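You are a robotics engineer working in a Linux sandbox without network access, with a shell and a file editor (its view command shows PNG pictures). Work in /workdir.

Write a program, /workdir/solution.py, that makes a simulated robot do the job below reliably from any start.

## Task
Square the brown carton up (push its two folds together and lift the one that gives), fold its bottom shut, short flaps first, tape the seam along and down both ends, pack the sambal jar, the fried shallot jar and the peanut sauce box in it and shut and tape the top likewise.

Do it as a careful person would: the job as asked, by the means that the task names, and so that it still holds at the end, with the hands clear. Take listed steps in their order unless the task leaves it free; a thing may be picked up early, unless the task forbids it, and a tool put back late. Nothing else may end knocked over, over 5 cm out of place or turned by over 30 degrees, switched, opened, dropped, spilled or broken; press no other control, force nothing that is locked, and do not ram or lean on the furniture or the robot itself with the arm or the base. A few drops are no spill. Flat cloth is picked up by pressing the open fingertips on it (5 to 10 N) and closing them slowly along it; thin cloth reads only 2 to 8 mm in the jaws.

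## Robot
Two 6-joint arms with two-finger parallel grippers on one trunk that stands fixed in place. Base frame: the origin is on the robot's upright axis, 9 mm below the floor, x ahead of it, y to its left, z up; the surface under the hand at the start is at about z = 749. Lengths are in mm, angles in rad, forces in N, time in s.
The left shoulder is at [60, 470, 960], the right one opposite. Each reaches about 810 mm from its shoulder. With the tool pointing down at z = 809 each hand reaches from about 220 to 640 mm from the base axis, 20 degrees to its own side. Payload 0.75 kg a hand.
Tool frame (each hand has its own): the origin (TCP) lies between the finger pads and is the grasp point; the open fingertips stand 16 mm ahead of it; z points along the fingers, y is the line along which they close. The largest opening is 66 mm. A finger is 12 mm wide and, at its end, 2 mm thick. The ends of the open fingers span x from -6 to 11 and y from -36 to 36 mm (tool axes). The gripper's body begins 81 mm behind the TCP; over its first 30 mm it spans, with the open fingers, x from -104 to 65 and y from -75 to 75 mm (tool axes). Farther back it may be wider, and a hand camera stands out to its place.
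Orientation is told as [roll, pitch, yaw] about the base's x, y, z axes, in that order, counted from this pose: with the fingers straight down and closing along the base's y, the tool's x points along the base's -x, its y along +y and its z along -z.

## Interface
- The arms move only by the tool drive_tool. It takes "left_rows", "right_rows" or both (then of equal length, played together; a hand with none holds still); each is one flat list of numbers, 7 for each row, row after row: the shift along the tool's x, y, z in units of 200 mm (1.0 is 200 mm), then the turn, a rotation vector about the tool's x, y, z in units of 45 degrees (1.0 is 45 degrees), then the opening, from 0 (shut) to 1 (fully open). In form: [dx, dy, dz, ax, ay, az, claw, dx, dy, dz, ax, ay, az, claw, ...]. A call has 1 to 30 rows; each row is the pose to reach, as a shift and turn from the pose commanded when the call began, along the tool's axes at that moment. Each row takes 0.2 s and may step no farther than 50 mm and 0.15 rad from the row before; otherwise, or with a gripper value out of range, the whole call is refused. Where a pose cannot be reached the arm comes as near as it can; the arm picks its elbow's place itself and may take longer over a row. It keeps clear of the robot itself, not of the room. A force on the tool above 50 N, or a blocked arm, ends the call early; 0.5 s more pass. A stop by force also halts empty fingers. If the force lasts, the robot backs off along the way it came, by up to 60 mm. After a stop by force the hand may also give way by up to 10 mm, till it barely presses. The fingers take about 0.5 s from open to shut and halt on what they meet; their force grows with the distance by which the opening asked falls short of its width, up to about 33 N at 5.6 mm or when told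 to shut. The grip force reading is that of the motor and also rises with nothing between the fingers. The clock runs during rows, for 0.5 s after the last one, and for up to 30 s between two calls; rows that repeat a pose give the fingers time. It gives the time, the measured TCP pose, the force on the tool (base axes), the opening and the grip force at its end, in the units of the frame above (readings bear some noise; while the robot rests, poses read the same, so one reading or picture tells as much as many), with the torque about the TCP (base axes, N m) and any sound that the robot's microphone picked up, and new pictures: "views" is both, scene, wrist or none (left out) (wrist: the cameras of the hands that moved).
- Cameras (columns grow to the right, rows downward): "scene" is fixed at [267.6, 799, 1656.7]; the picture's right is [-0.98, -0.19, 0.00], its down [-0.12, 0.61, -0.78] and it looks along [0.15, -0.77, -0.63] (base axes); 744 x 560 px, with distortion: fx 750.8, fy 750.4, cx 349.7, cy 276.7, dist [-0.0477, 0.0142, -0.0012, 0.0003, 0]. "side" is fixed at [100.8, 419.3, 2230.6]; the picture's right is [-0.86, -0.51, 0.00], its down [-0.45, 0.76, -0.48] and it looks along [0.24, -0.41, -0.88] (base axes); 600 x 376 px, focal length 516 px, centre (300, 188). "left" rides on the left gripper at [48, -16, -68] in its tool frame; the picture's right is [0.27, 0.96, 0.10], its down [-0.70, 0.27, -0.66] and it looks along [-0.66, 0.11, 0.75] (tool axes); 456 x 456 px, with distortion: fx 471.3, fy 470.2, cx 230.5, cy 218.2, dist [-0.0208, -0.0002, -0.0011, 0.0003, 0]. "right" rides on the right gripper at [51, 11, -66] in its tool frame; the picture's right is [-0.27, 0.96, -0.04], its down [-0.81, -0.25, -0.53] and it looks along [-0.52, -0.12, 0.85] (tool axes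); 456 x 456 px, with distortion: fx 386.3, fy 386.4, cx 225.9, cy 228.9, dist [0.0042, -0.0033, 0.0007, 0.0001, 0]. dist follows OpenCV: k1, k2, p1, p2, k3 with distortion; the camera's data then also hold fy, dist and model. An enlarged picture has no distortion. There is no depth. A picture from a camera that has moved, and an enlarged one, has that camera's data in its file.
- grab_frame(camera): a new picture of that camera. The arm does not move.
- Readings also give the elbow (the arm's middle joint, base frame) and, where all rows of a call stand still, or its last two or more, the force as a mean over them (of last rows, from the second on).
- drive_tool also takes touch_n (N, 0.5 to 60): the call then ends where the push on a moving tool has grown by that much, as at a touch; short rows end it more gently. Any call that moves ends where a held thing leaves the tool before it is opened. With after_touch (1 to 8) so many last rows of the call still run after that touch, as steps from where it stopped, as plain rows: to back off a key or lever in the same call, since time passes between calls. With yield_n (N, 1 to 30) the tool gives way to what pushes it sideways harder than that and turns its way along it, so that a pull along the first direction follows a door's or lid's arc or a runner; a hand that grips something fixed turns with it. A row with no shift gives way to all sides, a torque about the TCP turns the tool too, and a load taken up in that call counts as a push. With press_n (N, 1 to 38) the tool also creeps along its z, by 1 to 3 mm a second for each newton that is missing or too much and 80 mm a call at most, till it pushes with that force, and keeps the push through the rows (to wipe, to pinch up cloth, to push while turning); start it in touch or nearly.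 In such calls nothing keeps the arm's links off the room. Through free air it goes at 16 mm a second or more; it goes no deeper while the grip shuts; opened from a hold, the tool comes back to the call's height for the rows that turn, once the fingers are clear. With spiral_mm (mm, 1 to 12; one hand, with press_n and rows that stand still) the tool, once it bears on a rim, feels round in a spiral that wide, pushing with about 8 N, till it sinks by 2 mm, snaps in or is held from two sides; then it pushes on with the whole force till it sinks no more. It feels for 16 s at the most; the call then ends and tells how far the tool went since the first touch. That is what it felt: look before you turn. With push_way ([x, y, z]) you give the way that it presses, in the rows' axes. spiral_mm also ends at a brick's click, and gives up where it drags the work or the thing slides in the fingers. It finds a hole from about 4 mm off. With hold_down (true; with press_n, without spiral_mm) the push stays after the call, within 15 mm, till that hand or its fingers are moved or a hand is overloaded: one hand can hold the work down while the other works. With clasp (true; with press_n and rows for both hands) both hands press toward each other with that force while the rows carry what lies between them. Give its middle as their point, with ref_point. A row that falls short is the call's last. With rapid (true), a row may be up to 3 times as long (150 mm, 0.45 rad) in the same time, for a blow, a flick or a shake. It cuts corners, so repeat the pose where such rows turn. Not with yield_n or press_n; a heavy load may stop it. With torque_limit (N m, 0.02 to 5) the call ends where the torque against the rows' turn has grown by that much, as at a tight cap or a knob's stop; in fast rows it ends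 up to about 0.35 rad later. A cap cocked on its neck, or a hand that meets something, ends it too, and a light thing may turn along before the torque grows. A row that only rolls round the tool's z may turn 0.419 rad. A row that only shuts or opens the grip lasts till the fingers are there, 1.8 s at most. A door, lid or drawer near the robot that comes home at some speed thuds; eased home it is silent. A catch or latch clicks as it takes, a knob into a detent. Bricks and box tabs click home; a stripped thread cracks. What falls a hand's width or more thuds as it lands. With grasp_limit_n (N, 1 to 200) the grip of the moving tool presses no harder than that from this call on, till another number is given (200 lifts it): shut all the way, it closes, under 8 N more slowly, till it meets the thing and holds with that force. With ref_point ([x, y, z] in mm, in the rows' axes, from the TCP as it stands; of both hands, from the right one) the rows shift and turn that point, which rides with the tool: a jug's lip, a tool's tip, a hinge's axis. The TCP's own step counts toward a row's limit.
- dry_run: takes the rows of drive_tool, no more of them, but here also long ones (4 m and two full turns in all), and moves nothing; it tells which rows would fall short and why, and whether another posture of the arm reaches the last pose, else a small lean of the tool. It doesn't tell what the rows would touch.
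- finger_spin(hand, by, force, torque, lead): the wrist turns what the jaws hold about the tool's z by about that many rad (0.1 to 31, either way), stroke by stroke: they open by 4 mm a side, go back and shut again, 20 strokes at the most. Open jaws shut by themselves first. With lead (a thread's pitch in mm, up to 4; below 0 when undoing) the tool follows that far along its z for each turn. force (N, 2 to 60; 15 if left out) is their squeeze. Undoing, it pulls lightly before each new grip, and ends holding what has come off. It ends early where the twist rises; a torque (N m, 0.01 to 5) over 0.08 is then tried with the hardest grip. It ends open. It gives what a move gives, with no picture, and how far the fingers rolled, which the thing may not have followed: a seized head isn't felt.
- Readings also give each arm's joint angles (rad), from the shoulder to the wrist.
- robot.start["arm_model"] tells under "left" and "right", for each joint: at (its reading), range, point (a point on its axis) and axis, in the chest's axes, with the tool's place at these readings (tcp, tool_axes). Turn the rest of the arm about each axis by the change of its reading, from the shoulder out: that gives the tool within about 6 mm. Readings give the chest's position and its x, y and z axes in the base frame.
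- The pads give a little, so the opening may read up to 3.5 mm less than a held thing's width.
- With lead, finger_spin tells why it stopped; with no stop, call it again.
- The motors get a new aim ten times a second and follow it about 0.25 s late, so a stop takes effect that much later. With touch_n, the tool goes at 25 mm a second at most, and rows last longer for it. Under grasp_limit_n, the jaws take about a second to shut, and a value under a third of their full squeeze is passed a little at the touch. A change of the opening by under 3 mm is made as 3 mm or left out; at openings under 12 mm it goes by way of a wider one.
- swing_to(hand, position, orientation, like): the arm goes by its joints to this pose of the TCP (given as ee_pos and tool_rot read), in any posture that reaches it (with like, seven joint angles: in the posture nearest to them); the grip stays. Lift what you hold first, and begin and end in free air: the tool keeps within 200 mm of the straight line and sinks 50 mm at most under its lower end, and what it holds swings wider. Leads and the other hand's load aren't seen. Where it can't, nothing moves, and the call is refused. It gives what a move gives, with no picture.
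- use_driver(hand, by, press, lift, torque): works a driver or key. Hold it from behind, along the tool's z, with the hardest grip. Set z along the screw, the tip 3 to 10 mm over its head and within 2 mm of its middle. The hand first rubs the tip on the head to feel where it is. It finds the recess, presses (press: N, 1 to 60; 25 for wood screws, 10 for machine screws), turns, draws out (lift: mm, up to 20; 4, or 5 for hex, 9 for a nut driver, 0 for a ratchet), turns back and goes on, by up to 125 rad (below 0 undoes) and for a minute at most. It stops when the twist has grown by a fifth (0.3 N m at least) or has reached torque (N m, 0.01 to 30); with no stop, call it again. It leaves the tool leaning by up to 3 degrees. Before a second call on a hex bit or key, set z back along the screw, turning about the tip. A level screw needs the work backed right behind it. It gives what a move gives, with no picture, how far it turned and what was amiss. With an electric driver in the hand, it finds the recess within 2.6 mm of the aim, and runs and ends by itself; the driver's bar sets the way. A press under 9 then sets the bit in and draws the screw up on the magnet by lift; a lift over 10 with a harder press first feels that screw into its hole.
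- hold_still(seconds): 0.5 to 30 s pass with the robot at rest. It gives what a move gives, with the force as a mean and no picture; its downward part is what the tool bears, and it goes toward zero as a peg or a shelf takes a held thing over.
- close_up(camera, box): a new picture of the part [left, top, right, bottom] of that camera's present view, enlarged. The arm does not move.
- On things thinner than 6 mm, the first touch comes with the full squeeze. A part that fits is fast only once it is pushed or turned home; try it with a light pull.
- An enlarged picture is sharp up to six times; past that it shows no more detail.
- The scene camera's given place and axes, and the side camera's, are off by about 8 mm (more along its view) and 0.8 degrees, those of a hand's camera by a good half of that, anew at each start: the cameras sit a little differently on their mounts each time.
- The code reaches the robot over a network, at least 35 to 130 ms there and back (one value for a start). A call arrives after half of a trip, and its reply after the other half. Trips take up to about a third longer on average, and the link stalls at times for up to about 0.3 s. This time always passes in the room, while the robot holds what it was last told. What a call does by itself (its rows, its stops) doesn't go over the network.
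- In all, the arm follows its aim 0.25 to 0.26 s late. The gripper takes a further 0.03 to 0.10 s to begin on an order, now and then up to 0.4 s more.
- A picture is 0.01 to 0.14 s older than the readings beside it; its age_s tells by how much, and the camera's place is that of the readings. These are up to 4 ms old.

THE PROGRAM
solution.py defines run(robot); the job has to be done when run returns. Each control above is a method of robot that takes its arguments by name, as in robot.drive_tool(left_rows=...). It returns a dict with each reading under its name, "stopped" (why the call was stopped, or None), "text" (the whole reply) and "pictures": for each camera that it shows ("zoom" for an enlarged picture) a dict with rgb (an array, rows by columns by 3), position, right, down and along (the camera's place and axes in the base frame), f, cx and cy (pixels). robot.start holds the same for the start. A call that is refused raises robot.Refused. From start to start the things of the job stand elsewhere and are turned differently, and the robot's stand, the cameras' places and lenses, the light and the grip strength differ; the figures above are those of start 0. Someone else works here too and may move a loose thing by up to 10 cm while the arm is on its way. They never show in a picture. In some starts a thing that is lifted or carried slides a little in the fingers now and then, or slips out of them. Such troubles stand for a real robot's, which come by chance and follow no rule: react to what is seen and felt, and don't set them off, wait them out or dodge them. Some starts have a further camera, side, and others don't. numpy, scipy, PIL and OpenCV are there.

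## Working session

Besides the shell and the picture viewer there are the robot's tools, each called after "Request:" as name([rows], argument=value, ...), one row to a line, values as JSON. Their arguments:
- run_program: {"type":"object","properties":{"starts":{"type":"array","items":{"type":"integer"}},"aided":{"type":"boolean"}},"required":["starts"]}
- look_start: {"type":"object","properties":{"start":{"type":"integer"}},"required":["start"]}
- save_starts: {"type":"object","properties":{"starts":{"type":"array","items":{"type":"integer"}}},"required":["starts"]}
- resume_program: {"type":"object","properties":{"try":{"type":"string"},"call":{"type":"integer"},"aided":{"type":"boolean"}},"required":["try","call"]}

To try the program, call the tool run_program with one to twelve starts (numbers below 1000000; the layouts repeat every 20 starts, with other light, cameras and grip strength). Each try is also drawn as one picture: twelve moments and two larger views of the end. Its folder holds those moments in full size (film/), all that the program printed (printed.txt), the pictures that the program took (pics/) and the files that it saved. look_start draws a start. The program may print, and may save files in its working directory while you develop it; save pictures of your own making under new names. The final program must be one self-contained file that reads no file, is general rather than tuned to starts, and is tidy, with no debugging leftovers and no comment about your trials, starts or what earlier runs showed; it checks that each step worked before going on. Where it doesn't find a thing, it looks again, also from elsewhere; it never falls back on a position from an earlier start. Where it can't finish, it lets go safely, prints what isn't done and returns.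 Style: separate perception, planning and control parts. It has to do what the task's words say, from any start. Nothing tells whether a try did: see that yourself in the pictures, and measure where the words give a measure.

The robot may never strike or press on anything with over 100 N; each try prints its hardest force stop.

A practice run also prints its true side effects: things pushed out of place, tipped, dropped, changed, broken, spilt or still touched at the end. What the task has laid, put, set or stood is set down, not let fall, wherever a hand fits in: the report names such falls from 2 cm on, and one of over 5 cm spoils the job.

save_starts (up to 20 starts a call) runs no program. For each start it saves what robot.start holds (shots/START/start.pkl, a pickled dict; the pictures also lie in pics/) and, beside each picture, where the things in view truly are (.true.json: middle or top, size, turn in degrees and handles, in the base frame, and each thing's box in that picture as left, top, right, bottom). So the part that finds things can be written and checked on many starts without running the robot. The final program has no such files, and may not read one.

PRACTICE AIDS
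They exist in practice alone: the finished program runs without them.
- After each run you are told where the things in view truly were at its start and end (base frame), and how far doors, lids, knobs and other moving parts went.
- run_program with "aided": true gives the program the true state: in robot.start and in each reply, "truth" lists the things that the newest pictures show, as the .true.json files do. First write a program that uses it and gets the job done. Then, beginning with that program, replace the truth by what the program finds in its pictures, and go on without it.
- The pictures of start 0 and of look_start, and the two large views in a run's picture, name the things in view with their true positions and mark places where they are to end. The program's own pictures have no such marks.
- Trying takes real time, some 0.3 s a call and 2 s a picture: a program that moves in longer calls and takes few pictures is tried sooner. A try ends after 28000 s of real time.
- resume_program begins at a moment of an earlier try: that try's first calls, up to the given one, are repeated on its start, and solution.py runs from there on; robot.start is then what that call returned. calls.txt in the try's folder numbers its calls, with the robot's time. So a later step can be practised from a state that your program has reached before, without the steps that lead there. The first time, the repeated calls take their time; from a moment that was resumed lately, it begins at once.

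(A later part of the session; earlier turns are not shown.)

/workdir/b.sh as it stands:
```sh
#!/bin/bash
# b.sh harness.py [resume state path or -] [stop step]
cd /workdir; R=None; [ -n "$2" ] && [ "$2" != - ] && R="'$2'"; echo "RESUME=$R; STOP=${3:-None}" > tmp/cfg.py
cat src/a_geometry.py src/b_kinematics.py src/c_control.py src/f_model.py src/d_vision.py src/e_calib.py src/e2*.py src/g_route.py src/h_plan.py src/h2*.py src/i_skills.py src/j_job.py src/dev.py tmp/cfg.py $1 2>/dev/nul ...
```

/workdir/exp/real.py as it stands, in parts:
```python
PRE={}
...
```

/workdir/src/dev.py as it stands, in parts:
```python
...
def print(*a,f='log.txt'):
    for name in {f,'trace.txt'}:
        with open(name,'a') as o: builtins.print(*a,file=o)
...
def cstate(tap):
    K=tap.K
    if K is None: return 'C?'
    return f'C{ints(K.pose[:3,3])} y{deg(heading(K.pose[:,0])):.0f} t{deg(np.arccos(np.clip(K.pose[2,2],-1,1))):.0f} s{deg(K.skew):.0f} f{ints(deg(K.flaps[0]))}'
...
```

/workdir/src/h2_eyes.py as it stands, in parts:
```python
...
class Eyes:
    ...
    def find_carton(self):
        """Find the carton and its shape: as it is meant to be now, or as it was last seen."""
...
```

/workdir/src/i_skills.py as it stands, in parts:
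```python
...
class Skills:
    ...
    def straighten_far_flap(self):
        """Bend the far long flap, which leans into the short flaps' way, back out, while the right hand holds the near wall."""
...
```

```bash
cd /workdir && cat src/j_job.py
```

```text
# ======================================================================================
# The job
# ======================================================================================

class Job:
    TRIES = 6

    def __init__(self, robot):
        self.rig = Rig(robot)
        self.eyes = Eyes(self.rig)
        self.scene, self.skills = self.eyes.scene, Skills(self.rig, self.eyes)
        self.seams, self.nudge = 0, 0

    def steps(self):
        """Each step's name, the test that tells whether it is done, and what does it."""
        scene = self.scene
        return [("find the things", lambda: scene.corner is not None, self.survey),
                ("set the goods aside", lambda: not plan_parking(scene, self.rig.arms["left"]), self.set_goods_aside),
                ("square the carton up", lambda: abs(scene.carton.skew) < rad(14), self.square_up),
                ("stand it bottom up", lambda: scene.carton.standing(), self.turn_bottom_up),
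                ("fold its bottom shut", lambda: scene.carton.folded(), self.fold),
                ("tape its bottom", lambda: self.seams > 0, self.tape),
                ("stand it upright", lambda: scene.carton.shut(LOWER), self.turn_upright),
                ("open its top", lambda: scene.carton.flaps[UPPER, NEAR] < rad(-30), self.open_up),
                ("pack the jars and the box", lambda: not scene.loose_goods(), self.pack),
                ("fold its top shut", lambda: scene.carton.folded(), self.fold),
                ("tape its top", lambda: self.seams > 1, self.tape),
                ("put the tape gun back", lambda: close_to(scene.gun.pose, scene.gun_home, 25, 15), self.put_gun_back),
                ("take the hands clear", lambda: all(close_to(self.rig.tool(h), REST[h], 50, 30) for h in HANDS), self.stand_clear)]

    def achieve(self, name, done, act):
        self.nudge = 0
        for attempt in range(self.TRIES):
            if done():
                return
            try:
                act()
            except Trouble as trouble:
                print(f"Trying to {name}: {trouble}")
                self.nudge = NUDGES[attempt % len(NUDGES)] if isinstance(trouble, OutOfReach) else 0
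                self.skills.back_off()
                if self.scene.corner is not None:
                    self.eyes.review()
        require(done(), f"{self.TRIES} tries to {name} failed")

    def survey(self):
        for hand in HANDS:
            self.rig.restart(hand)
        self.eyes.survey()

    def set_goods_aside(self, *anyway):
        """Move the goods out of the work zone and to the left hand, which packs them."""
        scene, skills = self.scene, self.skills
        self.eyes.rest("right")
        for there in plan_parking(scene, self.rig.arms["left"], *anyway):
            plan = plan_carry(skills.space("left", there.name), scene.goods[there.name], there)
            for _ in range(3):
                if plan.rating < .12:
                    self.bring_nearer(there.name)
                    plan = plan_carry(skills.space("left", there.name), scene.goods[there.name], there)
            skills.carry(plan)
        self.eyes.find_goods()

    def bring_nearer(self, name):
        plan = plan_handover(self.scene, {h: self.skills.space(h, name) for h in HANDS}, self.scene.goods[name])
        if plan:
            self.eyes.rest(OTHER[plan.hand])
            self.skills.carry(plan)
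        else:
            require(name == BOX, f"neither hand reaches the {name}")
            self.skills.pull_box()
            self.eyes.find_box()
        self.eyes.rest("right")

    def set_gun_aside(self):
        """See to it that the gun lies on its plate, out of the work zone."""
        for _ in range(6):
            if self.scene.gun.quarters:
                self.skills.roll_gun()
            elif close_to(goal := plan_gun_aside(self.scene), self.scene.gun.pose, 15, 10):
                return
            else:
                self.skills.slide_gun(goal)
            self.eyes.find_gun()
        raise Trouble("the tape gun does not come to lie as it should")

    def bring_carton(self, place, distance=25, degrees=9):
        """See to it that the carton is near a place. If a hand has just failed to reach its work, move it a little anyway."""
        scene = self.scene
        self.set_gun_aside()
        goal = station(np.add(place, self.nudge), scene.table)
        for _ in range(4):
            if close_to(scene.carton.base(scene.table), goal, distance, degrees) and not (scene.carton.askew() or self.nudge):
                return
            self.nudge = 0
            if scene.carton.skew > rad(70):
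                self.eyes.rest("left")
                self.skills.drag_carton(goal)
            else:
                self.skills.shift_carton(goal @ inv(scene.carton.base(scene.table)) @ scene.carton.pose)
            self.eyes.find_carton()
        raise Trouble("the carton does not get to its place")

    def square_up(self):
        self.bring_carton(SQUARING)
        self.skills.square_carton()
        self.eyes.find_carton()

    def turn_bottom_up(self):
        self.skills.clasp_carton(station(FOLDING, self.scene.table + Carton.RIM), [-np.pi / 2], 40, (UP, 10 * Y))
        self.eyes.find_carton()

    def fold(self):
        self.bring_carton(FOLDING)
        if self.scene.packed and self.scene.carton.jammed():
            self.skills.straighten_far_flap()
            self.eyes.find_carton()
        self.skills.fold_flaps()
        self.eyes.find_carton()

    def tape(self):
        """Tape the upper seam, unless an attempt that was cut short has done so."""
        if not (self.scene.carton.shut(UPPER) and self.eyes.check_tape()):
            self.bring_carton(TAPING, 14, 4)
            heard_whole = self.skills.tape_seam()
            self.eyes.find_gun()
            self.eyes.find_carton()
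            require(self.scene.carton.shut(UPPER), "the tape does not hold the flaps down")
            require(heard_whole or self.eyes.check_tape(), "the tape has a gap")
        self.seams += 1

    def turn_upright(self):
        self.bring_carton(TAPING)
        goal = station(FOLDING, self.scene.table + Carton.OUTER[2]) @ spin(0, np.pi)
        self.skills.clasp_carton(goal, [np.pi, -np.pi], 40, (Y, -15 * UP))
        self.scene.carton = self.scene.carton.turned_over()
        self.eyes.find_carton()

    def open_up(self):
        self.bring_carton(FOLDING)
        self.skills.open_near_flap()
        self.eyes.find_carton()

    def pack(self):
        scene = self.scene
        for name in SLOTS:
            if name not in scene.packed:
                self.bring_carton(FOLDING)
                self.eyes.rest("right")
                good = scene.goods[name]
                plan = plan_packing(self.skills.space("left", name, opening=56), scene.carton, good)
                if plan.pick.rating > .05 and not good.fallen():
                    self.skills.carry(plan)
                    self.eyes.find_packed(name)
                elif not scene.carton.contains(good):
                    self.set_goods_aside(name)
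                    return
                scene.packed.append(name)
                self.eyes.find_carton()

    def put_gun_back(self):
        self.bring_carton(FOLDING)
        self.skills.slide_gun(self.scene.gun_home)
        self.eyes.find_gun()

    def stand_clear(self):
        self.eyes.rest(*HANDS)


def run(robot):
    job = Job(robot)
    steps = job.steps()
    try:
        while steps:
            job.achieve(*steps[0])
            del steps[0]
        print("Done: the carton is packed and taped shut.")
    except (Trouble, robot.Refused) as trouble:
        print(f"Giving up, as {trouble}. Not done: {', '.join(name for name, _, _ in steps)}.")
        with contextlib.suppress(Trouble, robot.Refused):
            job.skills.back_off()
            job.stand_clear()
```

```bash
cd /workdir && cat src/i_skills.py
```

```text
# ======================================================================================
# Control: the skills
# ======================================================================================

class Skills:
    """What the hands do to the things. Each skill begins and ends with empty hands in free air."""

    def __init__(self, rig, eyes):
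        self.rig, self.eyes, self.scene = rig, eyes, eyes.scene

    def space(self, hand, *but, opening=OPENING):
        """What a hand has to keep clear of while it works on some things."""
        other = OTHER[hand]
        return Space(self.rig, hand, self.scene.boxes(*but), self.rig.arms[other].joints(REST[other]), opening)

    def begin(self, hand, reach, opening=None, speed=220.):
        """Bring a hand to the first pose of a reach."""
        require(reach.rating > 0, f"the {hand} hand cannot reach its work", OutOfReach)
        if opening is not None:
            self.rig.open(hand, opening)
        travel(self.rig, hand, reach.posture, self.scene.boxes(), speed)

    def begin_at_carton(self, hand, poses, opening):
        self.begin(hand, best_reach(self.space(hand, "carton", *self.scene.packed, opening=opening), [poses]), opening)

    def back_off(self):
        """After a mishap, stop pushing, let go and draw the hands back from whatever they are near."""
        rig, scene = self.rig, self.scene
        if scene.in_hand == "gun":
            scene.gun = Gun(planar(*rig.tips("right")[:2], scene.table, heading(scene.gun.pose[:, 0])))
        scene.in_hand = None
        with contextlib.suppress(Trouble):
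            rig.relax(*HANDS)
        for hand in HANDS:
            with contextlib.suppress(Trouble):
                if rig.drives[hand].held is not None or 1 < rig.opening(hand) < 30:
                    rig.release(hand, max(44, min(rig.opening(hand) + 14, OPENING)))
                if Space(rig, hand, self.scene.boxes()).clearance(rig.drives[hand].goal) < 20:
                    rig.move_by(hand, 30 * UP - 60 * rig.goal(hand)[:3, 2], 60)
                rig.restart(hand)

    # ---- The goods

    def pull_box(self):
        """Draw the box, which neither hand can grasp where it is, nearer."""
        rig, scene = self.rig, self.scene
        hand, reach, there = plan_pull(scene, {h: self.space(h, BOX) for h in HANDS}, scene.goods[BOX])
        self.eyes.rest(OTHER[hand])
        self.begin(hand, reach, OPENING)
        rig.settle(hand)
        self.eyes.check_good(BOX, hand)
        rig.move({hand: reach.poses[1]}, 40, opening=24)
        rig.press({hand: -7 * UP})
        rig.move({hand: reach.poses[2]}, 50)
        rig.relax(hand)
        scene.goods[BOX] = there
        rig.move_by(hand, 60 * UP)

    def carry(self, plan):
        """Take a good by one reach and set it down by another; where that fails, set it back."""
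        rig, scene, name = self.rig, self.scene, plan.there.name
        hand, pick, put = plan.hand, plan.pick, plan.put
        require(put.rating > 0, f"the {name} cannot be set down where it should", OutOfReach)
        planned = scene.goods[name].pose
        self.begin(hand, pick, OPENING)
        rig.move({hand: pick.poses[1]}, settle=True)
        good = self.eyes.check_good(name, hand)
        above, _, hover, grasp = (good.pose @ inv(planned) @ pose for pose in pick.poses)
        rig.move({hand: way_round(hover, grasp)}, 50)
        width = rig.grip(hand, 20 if good.round else 15)
        rig.take(hand, good.spheres(), .2, good.box().pose[:3, 3], good.pose[:3, 3])
        require(.6 * good.size[1] < width < good.size[1] + 10, f"the fingers missed the {name}")
        rig.move({hand: above})
        require(rig.holds(hand), f"the {name} slipped from the fingers")
        lifted, scene.in_hand = rig.drives[hand].goal, name
        try:
            self.begin(hand, put, speed=160)
            self.set_down(hand, put.poses, replace(good, pose=plan.there.pose))
        finally:
            if rig.holds(hand):
                rig.move({hand: shift(max(0, put.poses[0][2, 3] - rig.goal(hand)[2, 3]) * UP) @ rig.goal(hand)})
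                travel(rig, hand, lifted, scene.boxes(), 160)
                self.set_down(hand, [above, hover, grasp], good)

    def set_down(self, hand, poses, good):
        """Lower a held good through some poses till it is felt to be borne, let go and go back."""
        rig = self.rig
        rig.settle(hand)
        for pose in [*poses[1:-1], shift(14 * UP) @ poses[-1]]:
            rig.move({hand: pose}, 90)
            require(rig.holds(hand), f"the {good.name} slipped from the fingers")
            require(rig.lag(hand)[2] < 9, f"the {good.name} meets something on its way down")
        hanging = rig.lag(hand)[2]
        for depth in (4, 9, 14):
            if rig.lag(hand)[2] < hanging + 3:
                rig.move({hand: shift(-depth * UP) @ poses[-1]}, 30)
        require(rig.lag(hand)[2] >= hanging + 3, f"nothing bears the {good.name}")
        rig.release(hand, min(rig.opening(hand) + 14, OPENING))
        self.scene.goods[good.name], self.scene.in_hand = good, None
        rig.move({hand: poses[-2::-1]}, 120)

    # ---- The flat carton

    def drag_carton(self, goal):
        """Slide the flat carton under the fingertips till its base is at a pose."""
        rig, way = self.rig, plan_drag(self.scene, goal)
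        holds = [tips_at(vec(0, 0, 10 + 6 * np.sin(tilt)), aim(lean(Y, tilt), y=side * X))
                 for tilt in rad([0, 14]) for side in (-1, 1)]
        reach = best_reach(self.space("right", "carton"),
                           [[shift(40 * UP) @ way[0] @ hold, *[pose @ hold for pose in way]] for hold in holds], 8)
        self.begin("right", reach, OPENING)
        rig.settle("right")
        self.eyes.check_carton("right")
        rig.move({"right": reach.poses[1]}, 40)
        rig.press({"right": -8 * UP})
        rig.move({"right": reach.poses[2:]}, 70)
        self.scene.carton = Carton.lying(goal, self.scene.carton.skew)
        rig.relax("right")
        rig.move_by("right", 70 * UP)

    def square_carton(self):
        """Push the folds together, lift the right one and lay the tube over till its creases keep it square."""
        rig, base = self.rig, self.scene.carton.base(self.scene.table)
        length = base[:3, 0]

        def low(place, height):
            return scoop_pose(base, place, height, lean(-X, rad(45)))

        def swung(angle, toward, rise=2.6):
            return scoop_pose(base, hinge + 140 * np.cos(rad(angle)), rise + 140 * np.sin(rad(angle)), toward)

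        stop = [stop_pose(base, rad(tilt)) for tilt in (24, 32, 42, 50, 50)]
        self.begin_at_carton("left", [shift(40 * UP) @ stop[0]], OPENING)
        self.begin_at_carton("right", [low(262, 40)], OPENING)
        rig.settle(*HANDS)
        self.eyes.check_carton(*HANDS)
        rig.move({"left": stop[0], "right": low(262, 1.4)}, 40)
        rig.press({"left": -10 * UP, "right": -5 * UP})
        base = shift(np.clip(rig.lag("right")[2], -4, 4) * UP) @ base
        rig.move({"right": low(262, 16)}, 40, push={"right": 0 * UP})
        rig.move({"right": low(252, 7.5)}, 40, settle=True)
        rig.move({"right": low(234, 7.5)}, 30)
        hinge = 94 + rig.lag("right") @ length
        for angle, force in ((3, 10), (6, 14), (12, 13), (20, 9), (32, 5)):
            rig.move({"right": swung(angle, lean(-X, rad(45)))}, 40, push={"right": -force * length})
        for (angle, force, tilt), pose in zip(((50, 3, 35), (70, 2, 22), (85, 2, 12), (98, 2, 5)), stop[1:]):
            rig.move({"left": pose, "right": swung(angle, lean(-X, rad(tilt)))}, 50,
                     push={"left": -4 * UP, "right": -force * length})
        rig.move({"right": swung(98, -UP)}, 50, push={"right": -2 * length - 10 * UP})
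        rig.relax("left")
        rig.move_by("left", 150 * UP - 130 * length)
        over = [swung(angle, lean(Y, rad(15)), 6) for angle in np.linspace(100, 133, 6)]
        rig.move({"right": over[1:]}, 50, push={"right": -length - 4 * UP})
        rig.wait(12)
        rig.move({"right": over[::-1]}, 50, push={"right": -2 * UP})
        rig.move({"right": swung(96, lean(Y, rad(15)), 26)}, 50, push={"right": 0 * UP})
        rig.move_by("right", 50 * UP)
        self.scene.carton = Carton.lying(self.scene.carton.base(self.scene.table), 0.)

    # ---- The squared carton

    def clasp_carton(self, goal, rolls, lift, hold, force=8.):
        """Take the carton by its short walls between both hands and set it down at a pose, or as near as there is room."""
        rig, carton = self.rig, self.scene.carton
        start = carton.pose @ shift(Carton.HALF[1] * np.sin(carton.skew) * X)
        spaces = {h: self.space(h, "carton", *self.scene.packed, opening=60) for h in HANDS}
        goal, plan = plan_clasp(spaces, start, [shift(-short * Y) @ goal for short in (0, 15, 35, 60)], rolls, lift, *hold)

        def part(index):
            return {h: plan[h].poses[index] for h in HANDS}

        def squeeze(pose):
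            return {h: -force * END[h] * pose[:3, 0] for h in HANDS}

        for hand in HANDS:
            self.begin(hand, plan[hand], 60)
        rig.settle(*HANDS)
        self.eyes.check_carton(*HANDS)
        rig.move(part(1), 40)
        rig.press(squeeze(start))
        rig.move(part(2), 60)
        rig.move(part(slice(3, -3)), 80, push=squeeze(goal))
        rig.move(part(-3), 50)
        self.scene.carton = replace(carton, pose=goal, skew=0.)
        rig.relax(*HANDS)
        rig.move(part(slice(-2, None)), 60)

    def shift_carton(self, goal):
        """Slide the full carton to a pose, or carry the empty one there; the open tube is held a little past square meanwhile."""
        carton = self.scene.carton
        if self.scene.packed:
            self.clasp_carton(goal, [0], 0, (Y, 20 * UP), 11)
        elif carton.shut(LOWER):
            self.clasp_carton(goal, [0], 15, (Y, 20 * UP))
        else:
            self.clasp_carton(goal, [0], 15, (Y if carton.folded() else along(rad(96)), 5 * UP))

    def fold_flaps(self):
        """Fold the upper short flaps in and the long ones over them, and hold those down till their creases set.

        Short flaps that are let go spring up and block the long ones. So each hand holds one
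        down with a finger while its other finger brings the far long flap over it.
        """
        rig, carton = self.rig, self.scene.carton
        length = carton.pose[:3, 0]

        def straddle(hand, keys):
            return [straddle_pose(carton, hand, place, rad(roll), opening) for place, roll, opening in keys]

        def both(keys, inward, down):
            rig.move({h: straddle(h, keys) for h in HANDS}, 40, opening=keys[-1][2],
                     push={h: -END[h] * inward * length - down * UP for h in HANDS})

        def short(*arc):
            return [(on_short_flap(rad(angle), lever), 12, OPENING) for angle, lever in arc]

        def withdraw(hand):
            rig.move({hand: straddle(hand, [(held, 78, 60)])}, 40, opening=60, push={hand: -5 * UP})
            rig.move({hand: straddle(hand, [((84, 8), 78, 60)])}, 30, push={hand: 0 * UP})
            rig.move({hand: straddle(hand, [((135, 22), 78, 60), ((150, 90), 60, 60)])}, 80)

        def lay_flat(hand, side):
            angles, reach = plan_laying(Space(rig, hand, self.scene.boxes("carton", *self.scene.packed), opening=0), carton, side)
            self.begin(hand, reach, 0)
            rig.settle(hand)
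            rig.move({hand: reach.poses[1:3]}, 60)
            for pose, angle in zip(reach.poses[3:], angles[1:]):
                force = -4 * carton.flap(side, angle)[:3, 0]
                rig.move({hand: pose, OTHER[hand]: rig.goal(OTHER[hand])}, 60,
                         push={hand: force, OTHER[hand]: -15 * UP - level(force)})
            rig.press({hand: -11 * UP, OTHER[hand]: -11 * UP})
            require(abs(rig.lag(hand)[2]) < 9 and norm(rig.lag(hand)) < 25, "a long flap does not go down")
            carton.flaps[UPPER, side] = np.pi / 2
            return reach.poses[-3:]

        held, first = (74, -4), [((135, 40), 12, OPENING)]
        for hand in HANDS:
            self.begin_at_carton(hand, straddle(hand, first + [(held, 12, OPENING), (held, 78, 42)]), OPENING)
        rig.settle(*HANDS)
        self.eyes.check_carton(*HANDS)
        both(short((0, 45)), 0, 0)
        both(short((20, 45)), 3.5, 1)
        both(short((35, 43), (50, 40)), 3, 3.5)
        both(short((65, 36), (80, 30), (100, 26)), -1, 9)
        require(all(abs(rig.lag(h)[2]) < 8 for h in HANDS), "a short flap does not go down")
        both([(held, 43, OPENING)], 0, 10)
        both([(held, 66, 56)], 0, 11)
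        both([(held, 78, 42)], 0, 11)
        carton.flaps[UPPER, :NEAR] = rad([90, 52, 90])
        rig.press({"right": -15 * UP})
        withdraw("left")
        easing = {"left": lay_flat("left", NEAR)}
        withdraw("right")
        carton.flaps[UPPER, FAR] = rad(30)
        easing["right"] = lay_flat("right", FAR)
        rig.wait(12)
        rig.move(easing, 40, push={h: 0 * UP for h in HANDS})
        rig.move({h: shift(50 * UP + 40 * END[h] * length) @ rig.goal(h) for h in HANDS})
        carton.flaps[UPPER] = rad([88, 52, 88, 52])

    def open_near_flap(self):
        """Bend the near long flap outward to let a hand in, holding the carton by the far one."""
        rig, carton = self.rig, self.scene.carton
        pinch = flap_poses(carton, FAR, [carton.flaps[UPPER, FAR]], (0, 15, 26), aim(lean(X, rad(20)), y=Y))[0]
        first, R = carton.flaps[UPPER, NEAR], aim(lean(-X, rad(35)), y=-Y)
        angles = np.linspace(first, rad(-100), 7)
        outside = shift(-OPENING / 2 * carton.pose[:3, 1])
        inside, *arc = (outside @ pose for pose in flap_poses(carton, NEAR, [first], (-20, 5, 55), R)
                        + flap_poses(carton, NEAR, angles, (-3, 5, 55), R))
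        self.begin_at_carton("left", [shift(75 * UP) @ pinch, pinch], 50)
        self.begin_at_carton("right", [shift(45 * UP) @ inside, *arc], OPENING)
        rig.settle(*HANDS)
        self.eyes.check_carton(*HANDS)
        rig.move({"left": pinch, "right": inside}, 70)
        rig.grip("left")
        rig.move({"left": pinch, "right": arc[0]}, 50, push={"left": -6 * UP})
        for pose, angle in zip(arc[1:], angles[1:]):
            force = 3.5 * carton.flap(NEAR, angle)[:3, 0]
            rig.move({"left": pinch, "right": pose}, 50, push={"left": -6 * UP - level(force), "right": force})
        rig.wait(10)
        rig.move({"left": [pinch] * 4, "right": arc[-2:-6:-1]}, 50, push={"left": -3 * UP, "right": 0 * UP})
        rig.release("left", 50)
        rig.move({"left": shift(75 * UP) @ pinch, "right": shift(60 * UP) @ rig.goal("right")})
        carton.flaps[UPPER, NEAR] = rad(-58)

    def straighten_far_flap(self):
        """Bend the far long flap, which leans into the short flaps' way, back out, while the right hand holds the near wall."""
        rig, carton = self.rig, self.scene.carton
        R = {h: aim(lean(-END[h] * X, rad(38)), x=-UP) for h in HANDS}
        first, outward = carton.flaps[UPPER, FAR], carton.pose[:3, 1]
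        ways = {"left": flap_poses(carton, FAR, [first + rad(20), rad(-24)], (-3, 15, 55), R["left"]),
                "right": [flap_poses(carton, NEAR, [0], (depth, 5, -10), R["right"])[0] for depth in (-22, -9)]}
        for hand, way in ways.items():
            self.begin_at_carton(hand, [shift(60 * UP) @ way[0], *way], 0)
        rig.settle(*HANDS)
        self.eyes.check_carton(*HANDS)
        rig.move({h: way[0] for h, way in ways.items()}, 60)
        rig.move({h: way[1] for h, way in ways.items()}, 30, push={h: -3.5 * END[h] * outward for h in HANDS})
        rig.wait(3)
        rig.move({h: way[0] for h, way in ways.items()}, 40, push={h: 0 * UP for h in HANDS})
        rig.move({h: shift(60 * UP) @ way[0] for h, way in ways.items()})
        carton.flaps[UPPER, FAR] = rad(-5)

    # ---- The tape gun

    def grip_gun(self, reach, mass):
        """Shut the right hand on the gun's handle, by a reach that was planned for the gun as last seen."""
        rig, scene = self.rig, self.scene
        grasp = inv(scene.gun.pose) @ reach.poses[1]
        self.begin("right", reach, 44 if mass else 56)
        rig.settle("right")
        gun = self.eyes.check_gun()
        if scene.gun_home is None:
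            scene.gun_home = gun.pose
        rig.move({"right": [shift(z * UP) @ gun.pose @ grasp for z in (50, 0)]}, 50)
        width = rig.grip("right")
        rig.take("right", gun.spheres(), mass, *apply(gun.pose, [Gun.BALANCE, Gun.ROLLER]))
        require(15 < width < (28 if mass else 40), "the fingers missed the gun's handle")
        scene.in_hand = "gun"

    def leave_gun(self, pose):
        self.rig.release("right", self.rig.opening("right") + 22)
        self.scene.gun, self.scene.in_hand = replace(self.scene.gun, pose=pose), None
        self.rig.move_by("right", 70 * UP)

    def slide_gun(self, goal):
        """Slide the gun over the table toward a level frame."""
        gun, reach = self.scene.gun, plan_gun_slide(self.scene, self.space("right", "gun", opening=56), goal)
        self.grip_gun(reach, 0)
        self.rig.move({"right": reach.poses[2:]}, 80)
        self.leave_gun(reach.poses[-1] @ inv(reach.poses[1]) @ gun.pose)

    def roll_gun(self):
        """Tip the fallen gun a quarter turn toward lying as it should, or else slide it to where that can be done."""
        rig, scene = self.rig, self.scene
        reach = plan_gun_roll(self.space("right", "gun", opening=44), scene.gun, scene.table)
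        if reach.rating < .05 or gun_by_carton(scene):
            self.slide_gun(station(GUN_ROLLING, scene.table))
            return
        self.begin("right", reach, OPENING)
        rig.settle("right")
        rig.move({"right": reach.poses[1]}, 50)
        require(15 < rig.grip("right") < 38, "the fingers missed the gun's handle")
        rig.move({"right": reach.poses[2:-1]}, 60)
        rig.release("right", 58)
        rig.move({"right": reach.poses[-1]}, 40)

    def tape_seam(self):
        """Pick the gun up till it hangs from the right hand, tape the upper seam and lay the gun down again.

        The left hand holds the carton till the gun is away, or tape that is not cut would drag it along.
        """
        rig, scene = self.rig, self.scene
        lift = plan_gun_lift(self.space("right", "gun", opening=44), scene.gun, scene.table)
        self.grip_gun(lift, Gun.MASS)
        rig.move({"right": lift.poses[2:]}, 90)
        require(rig.holds("right"), "the gun slipped from the fingers")
        hanging = rig.drives["right"].goal
        try:
            whole = self.run_tape()
        except Trouble:
            with contextlib.suppress(Trouble):
                rig.relax("right")
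                rig.move_by("right", 70 * UP, 60)
            raise
        finally:
            if rig.holds("right"):
                travel(rig, "right", hanging, scene.boxes(), 150)
                rig.move({"right": lift.poses[:0:-1]}, 80)
                self.leave_gun(lift.poses[1] @ inv(Gun.GRASP))
        rig.relax("left")
        rig.move_by("left", 70 * UP)
        return whole

    def run_tape(self):
        """With the gun in hand, tape up the right end, along the seam and down the left end, and cut the tape.

        Tells whether one whole strip was heard to come off the roll.
        """
        rig, scene, carton = self.rig, self.scene, self.scene.carton
        length, grasp = carton.pose[:3, 0], Gun.GRASP
        wall, top = Carton.OUTER[[0, 2]] + Gun.ROLLER_RADIUS

        def poses(*keys):
            hold = grasp @ spin(2, -rig.twist("right"))
            return [taping_pose(carton, place, height, rad(pitch)) @ hold for place, height, pitch in keys]

        def roller():
            gun = rig.tool("right") @ spin(2, rig.twist("right")) @ inv(grasp)
            return apply(inv(carton.pose) @ gun, Gun.ROLLER)[[0, 2]]

        def let_up(key):
            """Take the roller off the carton, as far as the gun springs back in the fingers."""
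            for _ in range(6):
                twist = rig.twist("right")
                rig.move({"right": poses(key)}, 40, push={"right": 0 * UP})
                if abs(rig.twist("right") - twist) < rad(1):
                    break

        def hop(*keys):
            """The roller would catch in the notch at a corner, so it goes round through the air."""
            let_up(keys[0])
            rig.move({"right": poses(*keys[1:])}, 70, settle=True)

        def lay(first, last, toward, force):
            """Roll from key to key; more slowly and harder where no tape is heard to come off the roll."""
            first, way = vec(*first), np.subtract(last, first)
            span, gone, misses, rips = norm(way[:2]), 0, 0, rig.sounds.count("rip")
            rig.move({"right": poses(first)}, 30)
            while misses < 9:
                rig.move({"right": poses(first + way * gone / span)}, 30, push={"right": force * toward})
                reached = max(gone, (roller() - first[:2]) @ way[:2] / span)
                if rig.sounds.count("rip") == rips:
                    gone, misses, force = gone + 1, misses + 1, force + .6
                elif reached > span - 7:
                    return
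                else:
                    gone, misses, rips = min(reached + 20, span), 0, rig.sounds.count("rip")
            let_up(first + way * gone / span - 12 * vec(toward @ length, toward[2], 0))
            raise Trouble("the tape does not take")

        def start_strip():
            nonlocal grasp
            rig.move({"right": way[0]}, 70, settle=True)
            grasp = self.eyes.check_hold()
            rig.move({"right": poses((wall + 15, 7, -8))}, 70, settle=True)
            lay((wall, 7, -8), (wall, 40, -8), -length, 4.5)

        rig.sounds = ""
        self.begin_at_carton("left", [astride_pose(carton, 55), astride_pose(carton, 0)], OPENING)
        rig.settle("left")
        self.eyes.check_carton("left")
        rig.move({"left": astride_pose(carton, 0)}, 40, push={"left": -14 * UP})
        carton.flaps[UPPER] = np.pi / 2
        way = poses((wall + 15, top + 5, -8), (wall + 15, 0, -8), (0, top, -8), (-wall, top, -57), (-wall, 3, -57))
        self.begin("right", best_reach(self.space("right", "carton", *scene.packed, opening=22), [way]), speed=150)
        try:
            start_strip()
        except Trouble:      # the gun may have settled in the fingers at the first touch
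            require(rig.holds("right"), "the gun slipped from the fingers")
            start_strip()
        hop((wall + 12, 42, -8), (wall + 6, top, -8), (wall - 5, top + 12, -4), (92, top + 11, -4))
        lay((92, top, -4), (10, top, -7), -UP, 7)
        rig.move({"left": astride_pose(carton, 12)}, 30, push={"left": 0 * UP})
        rig.move_by("left", 60 * UP - 40 * length)
        self.begin_at_carton("left", [steadying_pose(carton, 33), steadying_pose(carton, 0)], 28)
        rig.settle("left")
        rig.move({"left": steadying_pose(carton, 0)}, 40)
        rig.press({"left": -17 * UP})
        lay((-10, top, -7), (-96, top, -10), -UP, 7)
        hop((-94, top + 13, -10), (-105, top + 15, -55), (-wall - 10, top + 6, -57), (-wall - 10, 41, -57))
        lay((-wall, 41, -57), (-wall, 21, -57), length, 4)
        whole = "snap" not in rig.sounds
        rig.move({"right": poses((-wall, 8, -57))}, 30)
        height = roller()[1]
        for step, pitch in enumerate((-48, -41, -34, -27, -20)):
            rig.move({"right": poses((-wall, height - step, pitch))}, 30, push={"right": 4 * length})
            if rig.sounds.endswith("snap"):
                break
        let_up((-wall - 16, height, -30))
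        rig.move({"right": poses((-wall - 36, 130, -25))})
        return whole
```

```bash
cd /workdir && cat exp/real.py src/dev.py && cat lq.sh ls.sh && ls runs | tail -30
```

```text
PRE={}
def note(eyes,kind,V,*more):
    tap=eyes.rig.robot; keep(f'see{tap.n:03}_{kind}',dict(views=V,scene=eyes.scene,off=getattr(eyes,'off',np.eye(4)),truth=tap.truth,true=tap.K,more=more,n=tap.n))
def terr(eyes,t):
    tap=eyes.rig.robot; off=getattr(eyes,'off',np.eye(4))
    if t is None: return 'NONE'
    if not tap.truth: return ints(t.pose[:3,3])
    if isinstance(t,Carton): K=tap.K; return f'e{ints((t.pose-off@K.pose)[:3,3])} y{deg(wrap(heading(t.pose[:,0])-heading(K.pose[:,0]))):.0f} s{deg(t.skew-K.skew):.0f} f{ints(deg(t.flaps[0]-K.flaps[0]))}'
    return min((ints(t.pose[:2,3]-apply(off,g['centre'])[:2]) for n,g in tap.truth.items() if n in GOODS+('red tape gun',)),key=lambda s:norm(vec(*eval(s))))
def spy(eyes):
    G=globals(); tap=eyes.rig.robot; last=[0]; su=surest
    def s2(sight,things,enough): r=su(sight,things,enough); last[0]=max([sight.agreement(t) for t in things]+[0]); return r
    G['surest']=s2
    fr=find_roller
    def fr2(v,g):
        r=fr(v,g); D=true_gun_in_hand(tap); note(eyes,'roller',[v],g,D); print(f'  [{tap.n}] roller',r,D and ints(apply(D[0],Gun.ROLLER)-Gun.ROLLER),f='see.txt'); return r
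    G['find_roller']=fr2
    def wrapf(name):
        f=G[name]
        def g(*a,**k):
            a=(*a,*k.values())
            V=a[0].views if name=='find_near' else a[1] if name=='calibrate' else a[0]; t0=time.process_time()
            if name not in('find_jars','find_box','find_gun') or eyes.scene.corner is not None: note(eyes,name[5:],V,*(a[1:] if name!='calibrate' else (a[0],a[2])),*([a[0].others] if name=='find_near' else []))
            r=f(*a); dt=time.process_time()-t0; cams=''.join(v.camera[0 if v.camera in HANDS else 1] for v in V)
            if name=='calibrate':
                if tap.truth: eyes.off=shift(r[0][:3,3]-(tap.K.base(tap.truth['sambal jar']['foot_top_z'][0])@shift(70,0,0))[:3,3])
                print('calibrated',len(r[1]),len(V),ints(getattr(eyes,'off',np.eye(4))[:3,3]))
            elif name!='find_fixtures': print(f'  [{tap.n}] {name} {cams} {type(a[1]).__name__[:4]} {last[0]:.2f}',[terr(eyes,t) for t in (r if isinstance(r,list) else [r])],f'{dt:.0f}s',f='see.txt')
            return r
        G[name]=g
    for name in('calibrate','find_near','find_jars','find_box','find_gun','find_carton','find_fixtures'): wrapf(name)
def run(robot):
    tap=Tap(robot)
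    if RESUME: job,i,tap.n,T=min((fetch('/workdir/runs/'+p,tap) for p in RESUME.split(',')),key=lambda s:abs(s[0].rig.reading['time']-robot.start['time'])+norm(vec(*s[0].rig.reading['left_ee_pos'])-robot.start['left_ee_pos'])); tap.truth={**T,**{k:dict(t,n=tap.n) for k,t in tap.truth.items()}}; job.rig.reading=robot.start; tap.K=tap.K or job.scene.carton
    else: job,i=Job(tap),0
    tap.rig=job.rig; spy(job.eyes)
    for i,(name,done,act) in list(enumerate(job.steps()))[i:STOP]:
        if i in PRE: PRE[i](job,tap); print('  perturbed',tap.n,cstate(tap),things(tap))
        t0=time.time(); n0=tap.n; s0=len(job.rig.sounds)
        def logged():
            keep(f'state{tap.n}',(job,i,tap.n,tap.truth))
            try: act()
            except Trouble as e: print(f'  @{tap.n}',[(f.name,f.lineno) for f in traceback.extract_tb(e.__traceback__)[2:5]],cstate(tap)); raise
        try: job.achieve(name,done,logged)
        except Exception as e:
            print(f'{n0}-{tap.n} {name} FAILED',repr(e),[(f.name,f.lineno) for f in traceback.extract_tb(e.__traceback__)[2:]],cstate(tap)); keep('fail',(job,i,tap.n,tap.truth))
            for c in job.eyes.cameras.wide: tap.grab_frame(camera=c)
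            return
        S=job.rig.sounds
        print(f'{n0}-{tap.n} {act.__name__} {time.time()-t0:.0f}s',cstate(tap) if 1<i<11 else '',things(tap) if i in(8,) else '',f"rips {S.count('rip')} snaps {S.count('snap')}" if 'tape its' in name else '')

# ---------------- development helpers ----------------
import pickle, time, sys, os, builtins, traceback, io
np.set_printoptions(precision=1, suppress=True, linewidth=200)
def print(*a,f='log.txt'):
    for name in {f,'trace.txt'}:
        with open(name,'a') as o: builtins.print(*a,file=o)
def ints(v): return '('+','.join(str(int(round(x))) for x in v)+')'
class Tap:
    """wraps the robot: counts calls, keeps the truth"""
    def __init__(s,robot,n=0):
        s._r=robot; s.n=n; s.truth={}; s.start=robot.start; s.Refused=robot.Refused; s.rig=None; s.K=None; s._note(robot.start)
    def _note(s,r):
        for t in r.get('truth',[]): s.truth[t['name']]=dict(t,n=s.n)
        s.K=true_carton(s) or s.K
        odd=[l for l in r['text'].split('\n') if not l.startswith(('left_','right_','chest','time','stops so far','taken')) and 'joints allow' not in l and 'times; it has' not in l and l not in('heard: rip','heard: snap') and l]
        if odd: print('  !!',s.n,odd)
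    def __getattr__(s,name):
        f=getattr(s._r,name)
        def call(**kw):
            s.n+=1; r=f(**kw); s._note(r)
            if s.rig and name in('drive_tool','hold_still'):
                s.rig.reading=r; st=[x for x in traceback.extract_stack() if x.name in SKILLS][-1:]
                o=f'[{s.n}] '+''.join(f'{x.name[:6]}:{x.lineno} ' for x in st)+cstate(s)
                for h in HANDS:
                    if h+'_rows' in kw: o+=f" |{h[0]} e{ints(s.rig.lag(h))} p{ints(s.rig.drives[h].push)} o{s.rig.opening(h):.0f}"+(f" tw{deg(s.rig.twist(h)):.0f} F{r[h+'_finger_force']:.0f}" if s.rig.drives[h].held is not None else '')
                if s.rig.drives['right'].held is not None and len(s.rig.drives['right'].held)>5: o+=gstate(s)
                print(o,r.get('heard') or '',f='trace.txt')
            return r
        return call
SKILLS=[n for n in vars(Skills) if n not in('begin','begin_at_carton','space')]
def fresh(tap): return {k[13:]:t for k,t in tap.truth.items() if k.startswith('brown carton') and t['n']==tap.n}
def true_carton(tap):
    """Carton with z toward its top; None if too little is in view"""
    T=fresh(tap); A={k[13:]:t for k,t in tap.truth.items() if k.startswith('brown carton')}
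    ws=sorted([(t['n'],rad(90-(180-t['now'] if k=='back wall' else t['now']))) for k,t in A.items() if k.endswith('wall')]); sk=ws[-1][1] if ws else rad(88)
    sn,cs=np.sin(sk),np.cos(sk)
    loc={'front':(0,71.8),'back':(140*sn,70-140*cs-1.8),'left':(-100+70*sn-1.8*cs,70-70*cs-1.8*sn),'right':(100+70*sn+1.8*cs,70-70*cs+1.8*sn)}; P,Q=[],[]
    for k,t in T.items():
        w=k.split()
        if k=='': P.append((0,71.8,0)); Q.append(t['centre'])
        elif w[-1]=='wall': P.append((*loc[w[0]],0)); Q.append(t['centre'])
        elif w[-1]=='flap': P.append((*loc[w[0]],(48 if w[0] in('front','back') else 44.2)*(1 if w[1]=='top' else -1))); Q.append(t['pivot'])
    P,Q=np.array(P,float),np.array(Q,float)
    if len(P)<3 or np.linalg.svd(P-P.mean(0))[1][1]<15:
        c=T.get('')
        return Carton.lying(planar(*c['centre'][:2],c['centre'][2]-1.8,rad(c['yaw'])),sk) if c and c['centre'][2]-c['foot_top_z'][0]<5 else None
    R=Rotation.align_vectors(Q-Q.mean(0),P-P.mean(0))[0].as_matrix()
    fl=rad([[A.get(f'{s} {e} flap',{'now':0})['now'] for s in('right','front','left','back')] for e in('top','bottom')])
    K=Carton(frame(R,Q.mean(0)-R@P.mean(0)),fl)
    if R[2,2]<.7: K=K.turned_over(); K.skew=sk
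    return K
def cstate(tap):
    K=tap.K
    if K is None: return 'C?'
    return f'C{ints(K.pose[:3,3])} y{deg(heading(K.pose[:,0])):.0f} t{deg(np.arccos(np.clip(K.pose[2,2],-1,1))):.0f} s{deg(K.skew):.0f} f{ints(deg(K.flaps[0]))}'
def true_gun_in_hand(tap):
    g=tap.truth.get('red tape gun')
    if not g or g['n']!=tap.n: return None
    G=tap.rig.tool('right')@inv(Gun.GRASP); c=apply(inv(G),g['centre']); d=c-apply(inv(G),g['handles'][0])
    a=heading(d)-heading((93,18.5)); b=-np.arctan2(d[2],93)
    return shift(c)@spin(2,a)@spin(1,b)@shift(0,0,-29),deg([a,b])
def gstate(tap):
    K=tap.K; D=true_gun_in_hand(tap); G=tap.rig.tool('right')@inv(Gun.GRASP); V=inv(K.pose) if K else np.eye(4)
    return f' rigid{ints(apply(V@G,Gun.ROLLER))}'+(f' true{ints(apply(V@G@D[0],Gun.ROLLER))} tw{ints(D[1])}' if D else '')
def save_view(v,name,points=(),scale=1):
    im=v.rgb[...,::-1].copy()
    if len(points): im[v.room==0]=im[v.room==0]*.7+np.array([60,0,0])
    if scale!=1: im=cv2.resize(im,None,fx=scale,fy=scale,interpolation=cv2.INTER_CUBIC)
    for P,col in zip(points,((255,0,0),(0,255,0),(0,0,255))):
        for a in (v.project(P)+.5)*scale-.5:
            if np.abs(a).max()<5000: cv2.circle(im,tuple(np.round(a).astype(int)),1,col,-1)
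    cv2.imwrite(name+'.png',im)
class Pk(pickle.Pickler):
    def persistent_id(s,o):
        if isinstance(o,type) and globals().get(o.__name__) is o and o.__module__==Rig.__module__: return o.__name__
        if isinstance(o,Tap): return '*robot'
class Un(pickle.Unpickler):
    def persistent_load(s,p): return s.robot if p=='*robot' else globals()[p]
def keep(name,obj):
    with open(name+'.pkl','wb') as f: Pk(f).dump(obj)
def fetch(path,robot=None):
    u=Un(open(path,'rb')); u.robot=robot; return u.load()
GOODS=('fried shallot jar','sambal jar','peanut sauce box')
def things(tap):
    return ' '.join(f"{n.split()[-2][:4]}{ints(t['centre'])}t{t['tilt']}" for n,t in tap.truth.items() if n in GOODS+('red tape gun',))
def _vget(s): return {k:v for k,v in vars(s).items() if k not in('colour','room','cache')}|{'clear':np.packbits(s.room>0,1)}
def _vset(s,d):
    clear=np.unpackbits(d.pop('clear'),1)[:,:d['rgb'].shape[1]]; T=d['told']
    View.__init__(s,dict(rgb=d['rgb'],f=1,cx=1,cy=1,right=T[:3,0],down=T[:3,1],along=T[:3,2],position=T[:3,3]),d['camera']); vars(s).update(d); s.set_clear(clear)
View.__getstate__=_vget; View.__setstate__=_vset
#!/bin/bash
# lq.sh n [width]: troubles and tape lines of the last n runs
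for R in $(ls /workdir/runs | tail -$1); do echo "== $R $(grep -oE 'rips [0-9]+ snaps [0-9]+' /workdir/runs/$R/log.txt | tr '\n' ' ') $(tail -1 /workdir/runs/$R/log.txt | cut -c1-24)"; grep -E "^ +@|^Trying|FAILED|!!" /workdir/runs/$R/log.txt | grep -v "heard: snap'" | cut -c1-${2:-200}; done
#!/bin/bash
# ls.sh n [width]: logs of the last n runs
for R in $(ls /workdir/runs | tail -$1); do echo "== $R"; grep -v "heard: snap'" /workdir/runs/$R/log.txt | cut -c1-${2:-260}; done
072_start44
072_start49
072_start6
073_start49
074_start100
074_start101
074_start102
074_start103
074_start104
074_start105
074_start106
074_start107
074_start108
074_start109
074_start110
074_start111
075_start100
075_start101
075_start102
075_start103
075_start105
075_start106
075_start108
075_start110
075_start112
075_start113
075_start114
075_start117
076_start113
077_start113
```

```bash
cd /workdir && ls runs/075_start113/state*; cat runs/075_start113/log.txt | cut -c1-200; cat > exp/pert_tail.py <<'E'
def p_flap(job,tap):
    job.skills.straighten_far_flap(); print('   straightened',cstate(tap)); job.eyes.find_carton()
PRE.update({9:p_flap})
E
cat exp/real.py exp/pert_tail.py > exp/pert.py
```

```text
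runs/075_start113/state0.pkl
runs/075_start113/state123.pkl
runs/075_start113/state147.pkl
runs/075_start113/state213.pkl
runs/075_start113/state240.pkl
runs/075_start113/state293.pkl
runs/075_start113/state398.pkl
runs/075_start113/state422.pkl
runs/075_start113/state454.pkl
runs/075_start113/state540.pkl
runs/075_start113/state58.pkl
runs/075_start113/state594.pkl
runs/075_start113/state700.pkl
runs/075_start113/state741.pkl
calibrated 18 18 (-5,0,-1)
0-58 survey 160s   
  !! 99 ['stopped in row 4 (left hand): the held thing left the tool; the commanded pose is now the measured one']
  @99 [('carry', 2379), ('move', 549), ('play', 533)] C(448,-125,820) y-114 t90 s88 f(0,0,0,0)
Trying to set the goods aside: stopped in row 4 (left hand): the held thing left the tool; the commanded pose is now the measured one
58-147 set_goods_aside 203s   
147-213 square_up 159s C(433,-53,819) y-88 t90 s-2 f(0,0,0,0)  
213-240 turn_bottom_up 63s C(426,14,865) y-88 t0 s1 f(0,0,0,0)  
240-293 fold 144s C(427,13,865) y-92 t0 s2 f(88,52,88,52)  
  !! 365 ['heard: rip, rip']
293-398 tape 272s C(416,-62,865) y-64 t0 s0 f(90,90,90,90)  rips 17 snaps 1
  !! 414 ['the left wrist leant on something, up to 8 N']
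398-422 turn_upright 76s C(425,13,796) y-89 t0 s0 f(0,0,0,0)  
422-454 open_up 118s C(423,12,796) y-88 t0 s0 f(0,0,0,-62)  
454-540 pack 183s C(423,11,796) y-89 t0 s0 f(0,0,0,-62) samb(409,-56,791)t0 shal(408,72,791)t0 sauc(418,6,775)t90 tape(443,-539,775)t0 
540-594 fold 151s C(421,9,796) y-89 t0 s0 f(87,51,87,47)  
  !! 656 ['heard: rip, rip']
594-700 tape 255s C(418,-60,796) y-64 t0 s0 f(90,90,90,90)  rips 17 snaps 1
700-741 put_gun_back 63s   
741-743 stand_clear 3s   
```

```bash
cd /workdir && ./b.sh exp/pert.py 075_start113/state540.pkl 10 && tail -5 solution.py && grep -n "^RESUME" solution.py
```

```text
        S=job.rig.sounds
        print(f'{n0}-{tap.n} {act.__name__} {time.time()-t0:.0f}s',cstate(tap) if 1<i<11 else '',things(tap) if i in(8,) else '',f"rips {S.count('rip')} snaps {S.count('snap')}" if 'tape its' in name else '')
def p_flap(job,tap):
    job.skills.straighten_far_flap(); print('   straightened',cstate(tap)); job.eyes.find_carton()
PRE.update({9:p_flap})
3121:RESUME='075_start113/state540.pkl'; STOP=10
```

Request:
resume_program(try="075_start113", call=540, aided=true)

```text
start 113: the program ran to its end; ended at 1213 s after 102 calls; force stops 0; side effects: none; picture: runs/078_start113/film.png
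truly, at the start (base frame, mm): brown carton middle [448.0, -126.0, 748.0], turned -114.0 degrees; sambal jar middle [492.0, 226.0, 784.0], turned -111.0 degrees; brown carton inside top [409.0, -108.0, 819.0], turned -114.0 degrees; fried shallot jar middle [443.0, 150.0, 784.0], turned -112.0 degrees; peanut sauce box middle [613.0, 175.0, 767.0], turned -124.0 degrees; brown carton left bottom flap middle [387.0, -65.0, 754.0], turned to 0.0 degrees (shut 90.0, open 0.0); brown carton front bottom flap middle [371.0, -91.0, 748.0], turned to 0.0 degrees (shut 90.0, open 0.0); brown carton back bottom flap middle [313.0, -218.0, 756.0], turned to 0.0 degrees (shut 90.0, open 0.0); brown carton left wall middle [460.0, -98.0, 754.0], turned to 2.0 degrees (shut 90.0, open 0.0); brown carton back wall middle [390.0, -253.0, 756.0], turned to 178.0 degrees (shut 90.0, open 0.0); brown carton left top flap middle [533.0, -131.0, 754.0], turned to 0.0 degrees (shut 90.0, open 0.0); brown carton front top flap middle [524.0, -160.0, 748.0], turned to 0.0 degrees (shut 90.0, open 0.0); brown carton back top flap middle [466.0, -288.0, 756.0], turned to 0.0 degrees (shut 90.0, open 0.0); red tape gun middle [440.0, -474.0, 775.0], turned 24.0 degrees
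truly, at the end (base frame, mm): brown carton middle [493.0, 12.0, 796.0], turned -88.0 degrees; sambal jar middle [407.0, -59.0, 791.0], turned -170.0 degrees; brown carton inside top [421.0, 10.0, 754.0], turned -88.0 degrees; fried shallot jar middle [404.0, 71.0, 791.0], turned 21.0 degrees; peanut sauce box middle [416.0, 4.0, 775.0], turned -178.0 degrees; brown carton right top flap middle [423.0, -57.0, 842.0], turned to 86.6 degrees (shut 90.0, open 0.0); brown carton left top flap middle [419.0, 76.0, 842.0], turned to 87.0 degrees (shut 90.0, open 0.0); brown carton back top flap middle [375.0, 8.0, 868.0], turned to 46.8 degrees (shut 90.0, open 0.0); brown carton left wall middle [418.0, 111.0, 796.0], turned to 89.7 degrees (shut 90.0, open 0.0); brown carton right wall middle [424.0, -92.0, 796.0], turned to 89.7 degrees (shut 90.0, open 0.0); brown carton front top flap middle [465.0, 11.0, 866.0], turned to 50.8 degrees (shut 90.0, open 0.0); brown carton back wall middle [349.0, 7.0, 796.0], turned to 90.3 degrees (shut 90.0, open 0.0); brown carton left bottom flap middle [419.0, 76.0, 751.0], turned to 89.7 degrees (shut 90.0, open 0.0); brown carton right bottom flap middle [423.0, -57.0, 751.0], turned to 89.7 degrees (shut 90.0, open 0.0); brown carton back bottom flap middle [385.0, 8.0, 748.0], turned to 90.0 degrees (shut 90.0, open 0.0); brown carton front bottom flap middle [457.0, 11.0, 748.0], turned to 90.0 degrees (shut 90.0, open 0.0)
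truly, parts that move: brown carton left bottom flap turns from 90 (shut) to 0 (open) degrees: 0 at the start, 0 to 89.9 on the way, 89.7 at the end; brown carton front bottom flap turns from 90 (shut) to 0 (open) degrees: 0 at the start, 0 to 90.2 on the way, 90 at the end; brown carton back bottom flap turns from 90 (shut) to 0 (open) degrees: 0 at the start, 0 to 90.3 on the way, 90 at the end; brown carton left wall turns from 90 (shut) to 0 (open) degrees: 2 at the start, 2 to 89.7 on the way, 89.7 at the end; brown carton back wall turns from 90 (shut) to 0 (open) degrees: 178 at the start, 90.3 to 178 on the way, 90.3 at the end; brown carton left top flap turns from 90 (shut) to 0 (open) degrees: 0 at the start, -0.4 to 97.8 on the way, 87 at the end; brown carton front top flap turns from 90 (shut) to 0 (open) degrees: 0 at the start, -15.4 to 90.3 on the way, 50.8 at the end; brown carton back top flap turns from 90 (shut) to 0 (open) degrees: 0 at the start, -104.9 to 90.4 on the way, 46.8 at the end
```

```bash
cd /workdir && cat runs/078_start113/log.txt; grep -n "straig" runs/078_start113/trace.txt | cut -c1-200
```

```text
   straightened C(433,16,796) y-98 t0 s0 f(7,-4,0,-62)
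  perturbed 561 C(433,16,796) y-98 t0 s0 f(7,-4,0,-62) samb(408,-49,791)t0 shal(427,79,791)t0 sauc(427,11,775)t90 tape(443,-539,775)t0
561-642 fold 213s C(421,10,796) y-88 t0 s0 f(87,51,87,47)  
1:[541] straig:2678 C(424,11,796) y-89 t0 s0 f(0,0,0,-62) |l e(0,0,0) p(0,0,0) o0 
2:[542] straig:2678 C(424,11,796) y-89 t0 s0 f(0,0,0,-62) |l e(0,0,-1) p(0,0,0) o0 
3:[543] straig:2678 C(424,11,796) y-89 t0 s0 f(0,0,0,-62) |r e(2,1,-1) p(0,0,0) o0 
4:[544] straig:2678 C(424,11,796) y-89 t0 s0 f(0,0,0,-62) |r e(0,-1,-1) p(0,0,0) o0 
5:[545] straig:2679 C(424,11,796) y-89 t0 s0 f(0,0,0,-62) |r e(1,0,0) p(0,0,0) o0 
7:[549] straig:2681 C(424,11,796) y-89 t0 s0 f(20,0,0,-62) |l e(0,-1,0) p(0,0,0) o0 |r e(0,5,8) p(0,0,0) o0 
8:[550] straig:2682 C(432,16,796) y-99 t0 s0 f(6,-15,0,-62) |l e(-4,-6,2) p(3,0,0) o0 |r e(1,5,13) p(-3,0,0) o0 
9:[551] straig:2683 C(432,16,796) y-99 t0 s0 f(6,-15,0,-62) 
10:[552] straig:2684 C(433,16,796) y-98 t0 s0 f(11,-4,0,-62) |l e(1,0,0) p(0,0,0) o0 |r e(-8,10,11) p(0,0,0) o0 
11:[553] straig:2685 C(433,16,796) y-98 t0 s0 f(7,-4,0,-62) |l e(0,1,0) p(0,0,0) o0 |r e(1,-1,-1) p(0,0,0) o0 
12:   straightened C(433,16,796) y-98 t0 s0 f(7,-4,0,-62)
```

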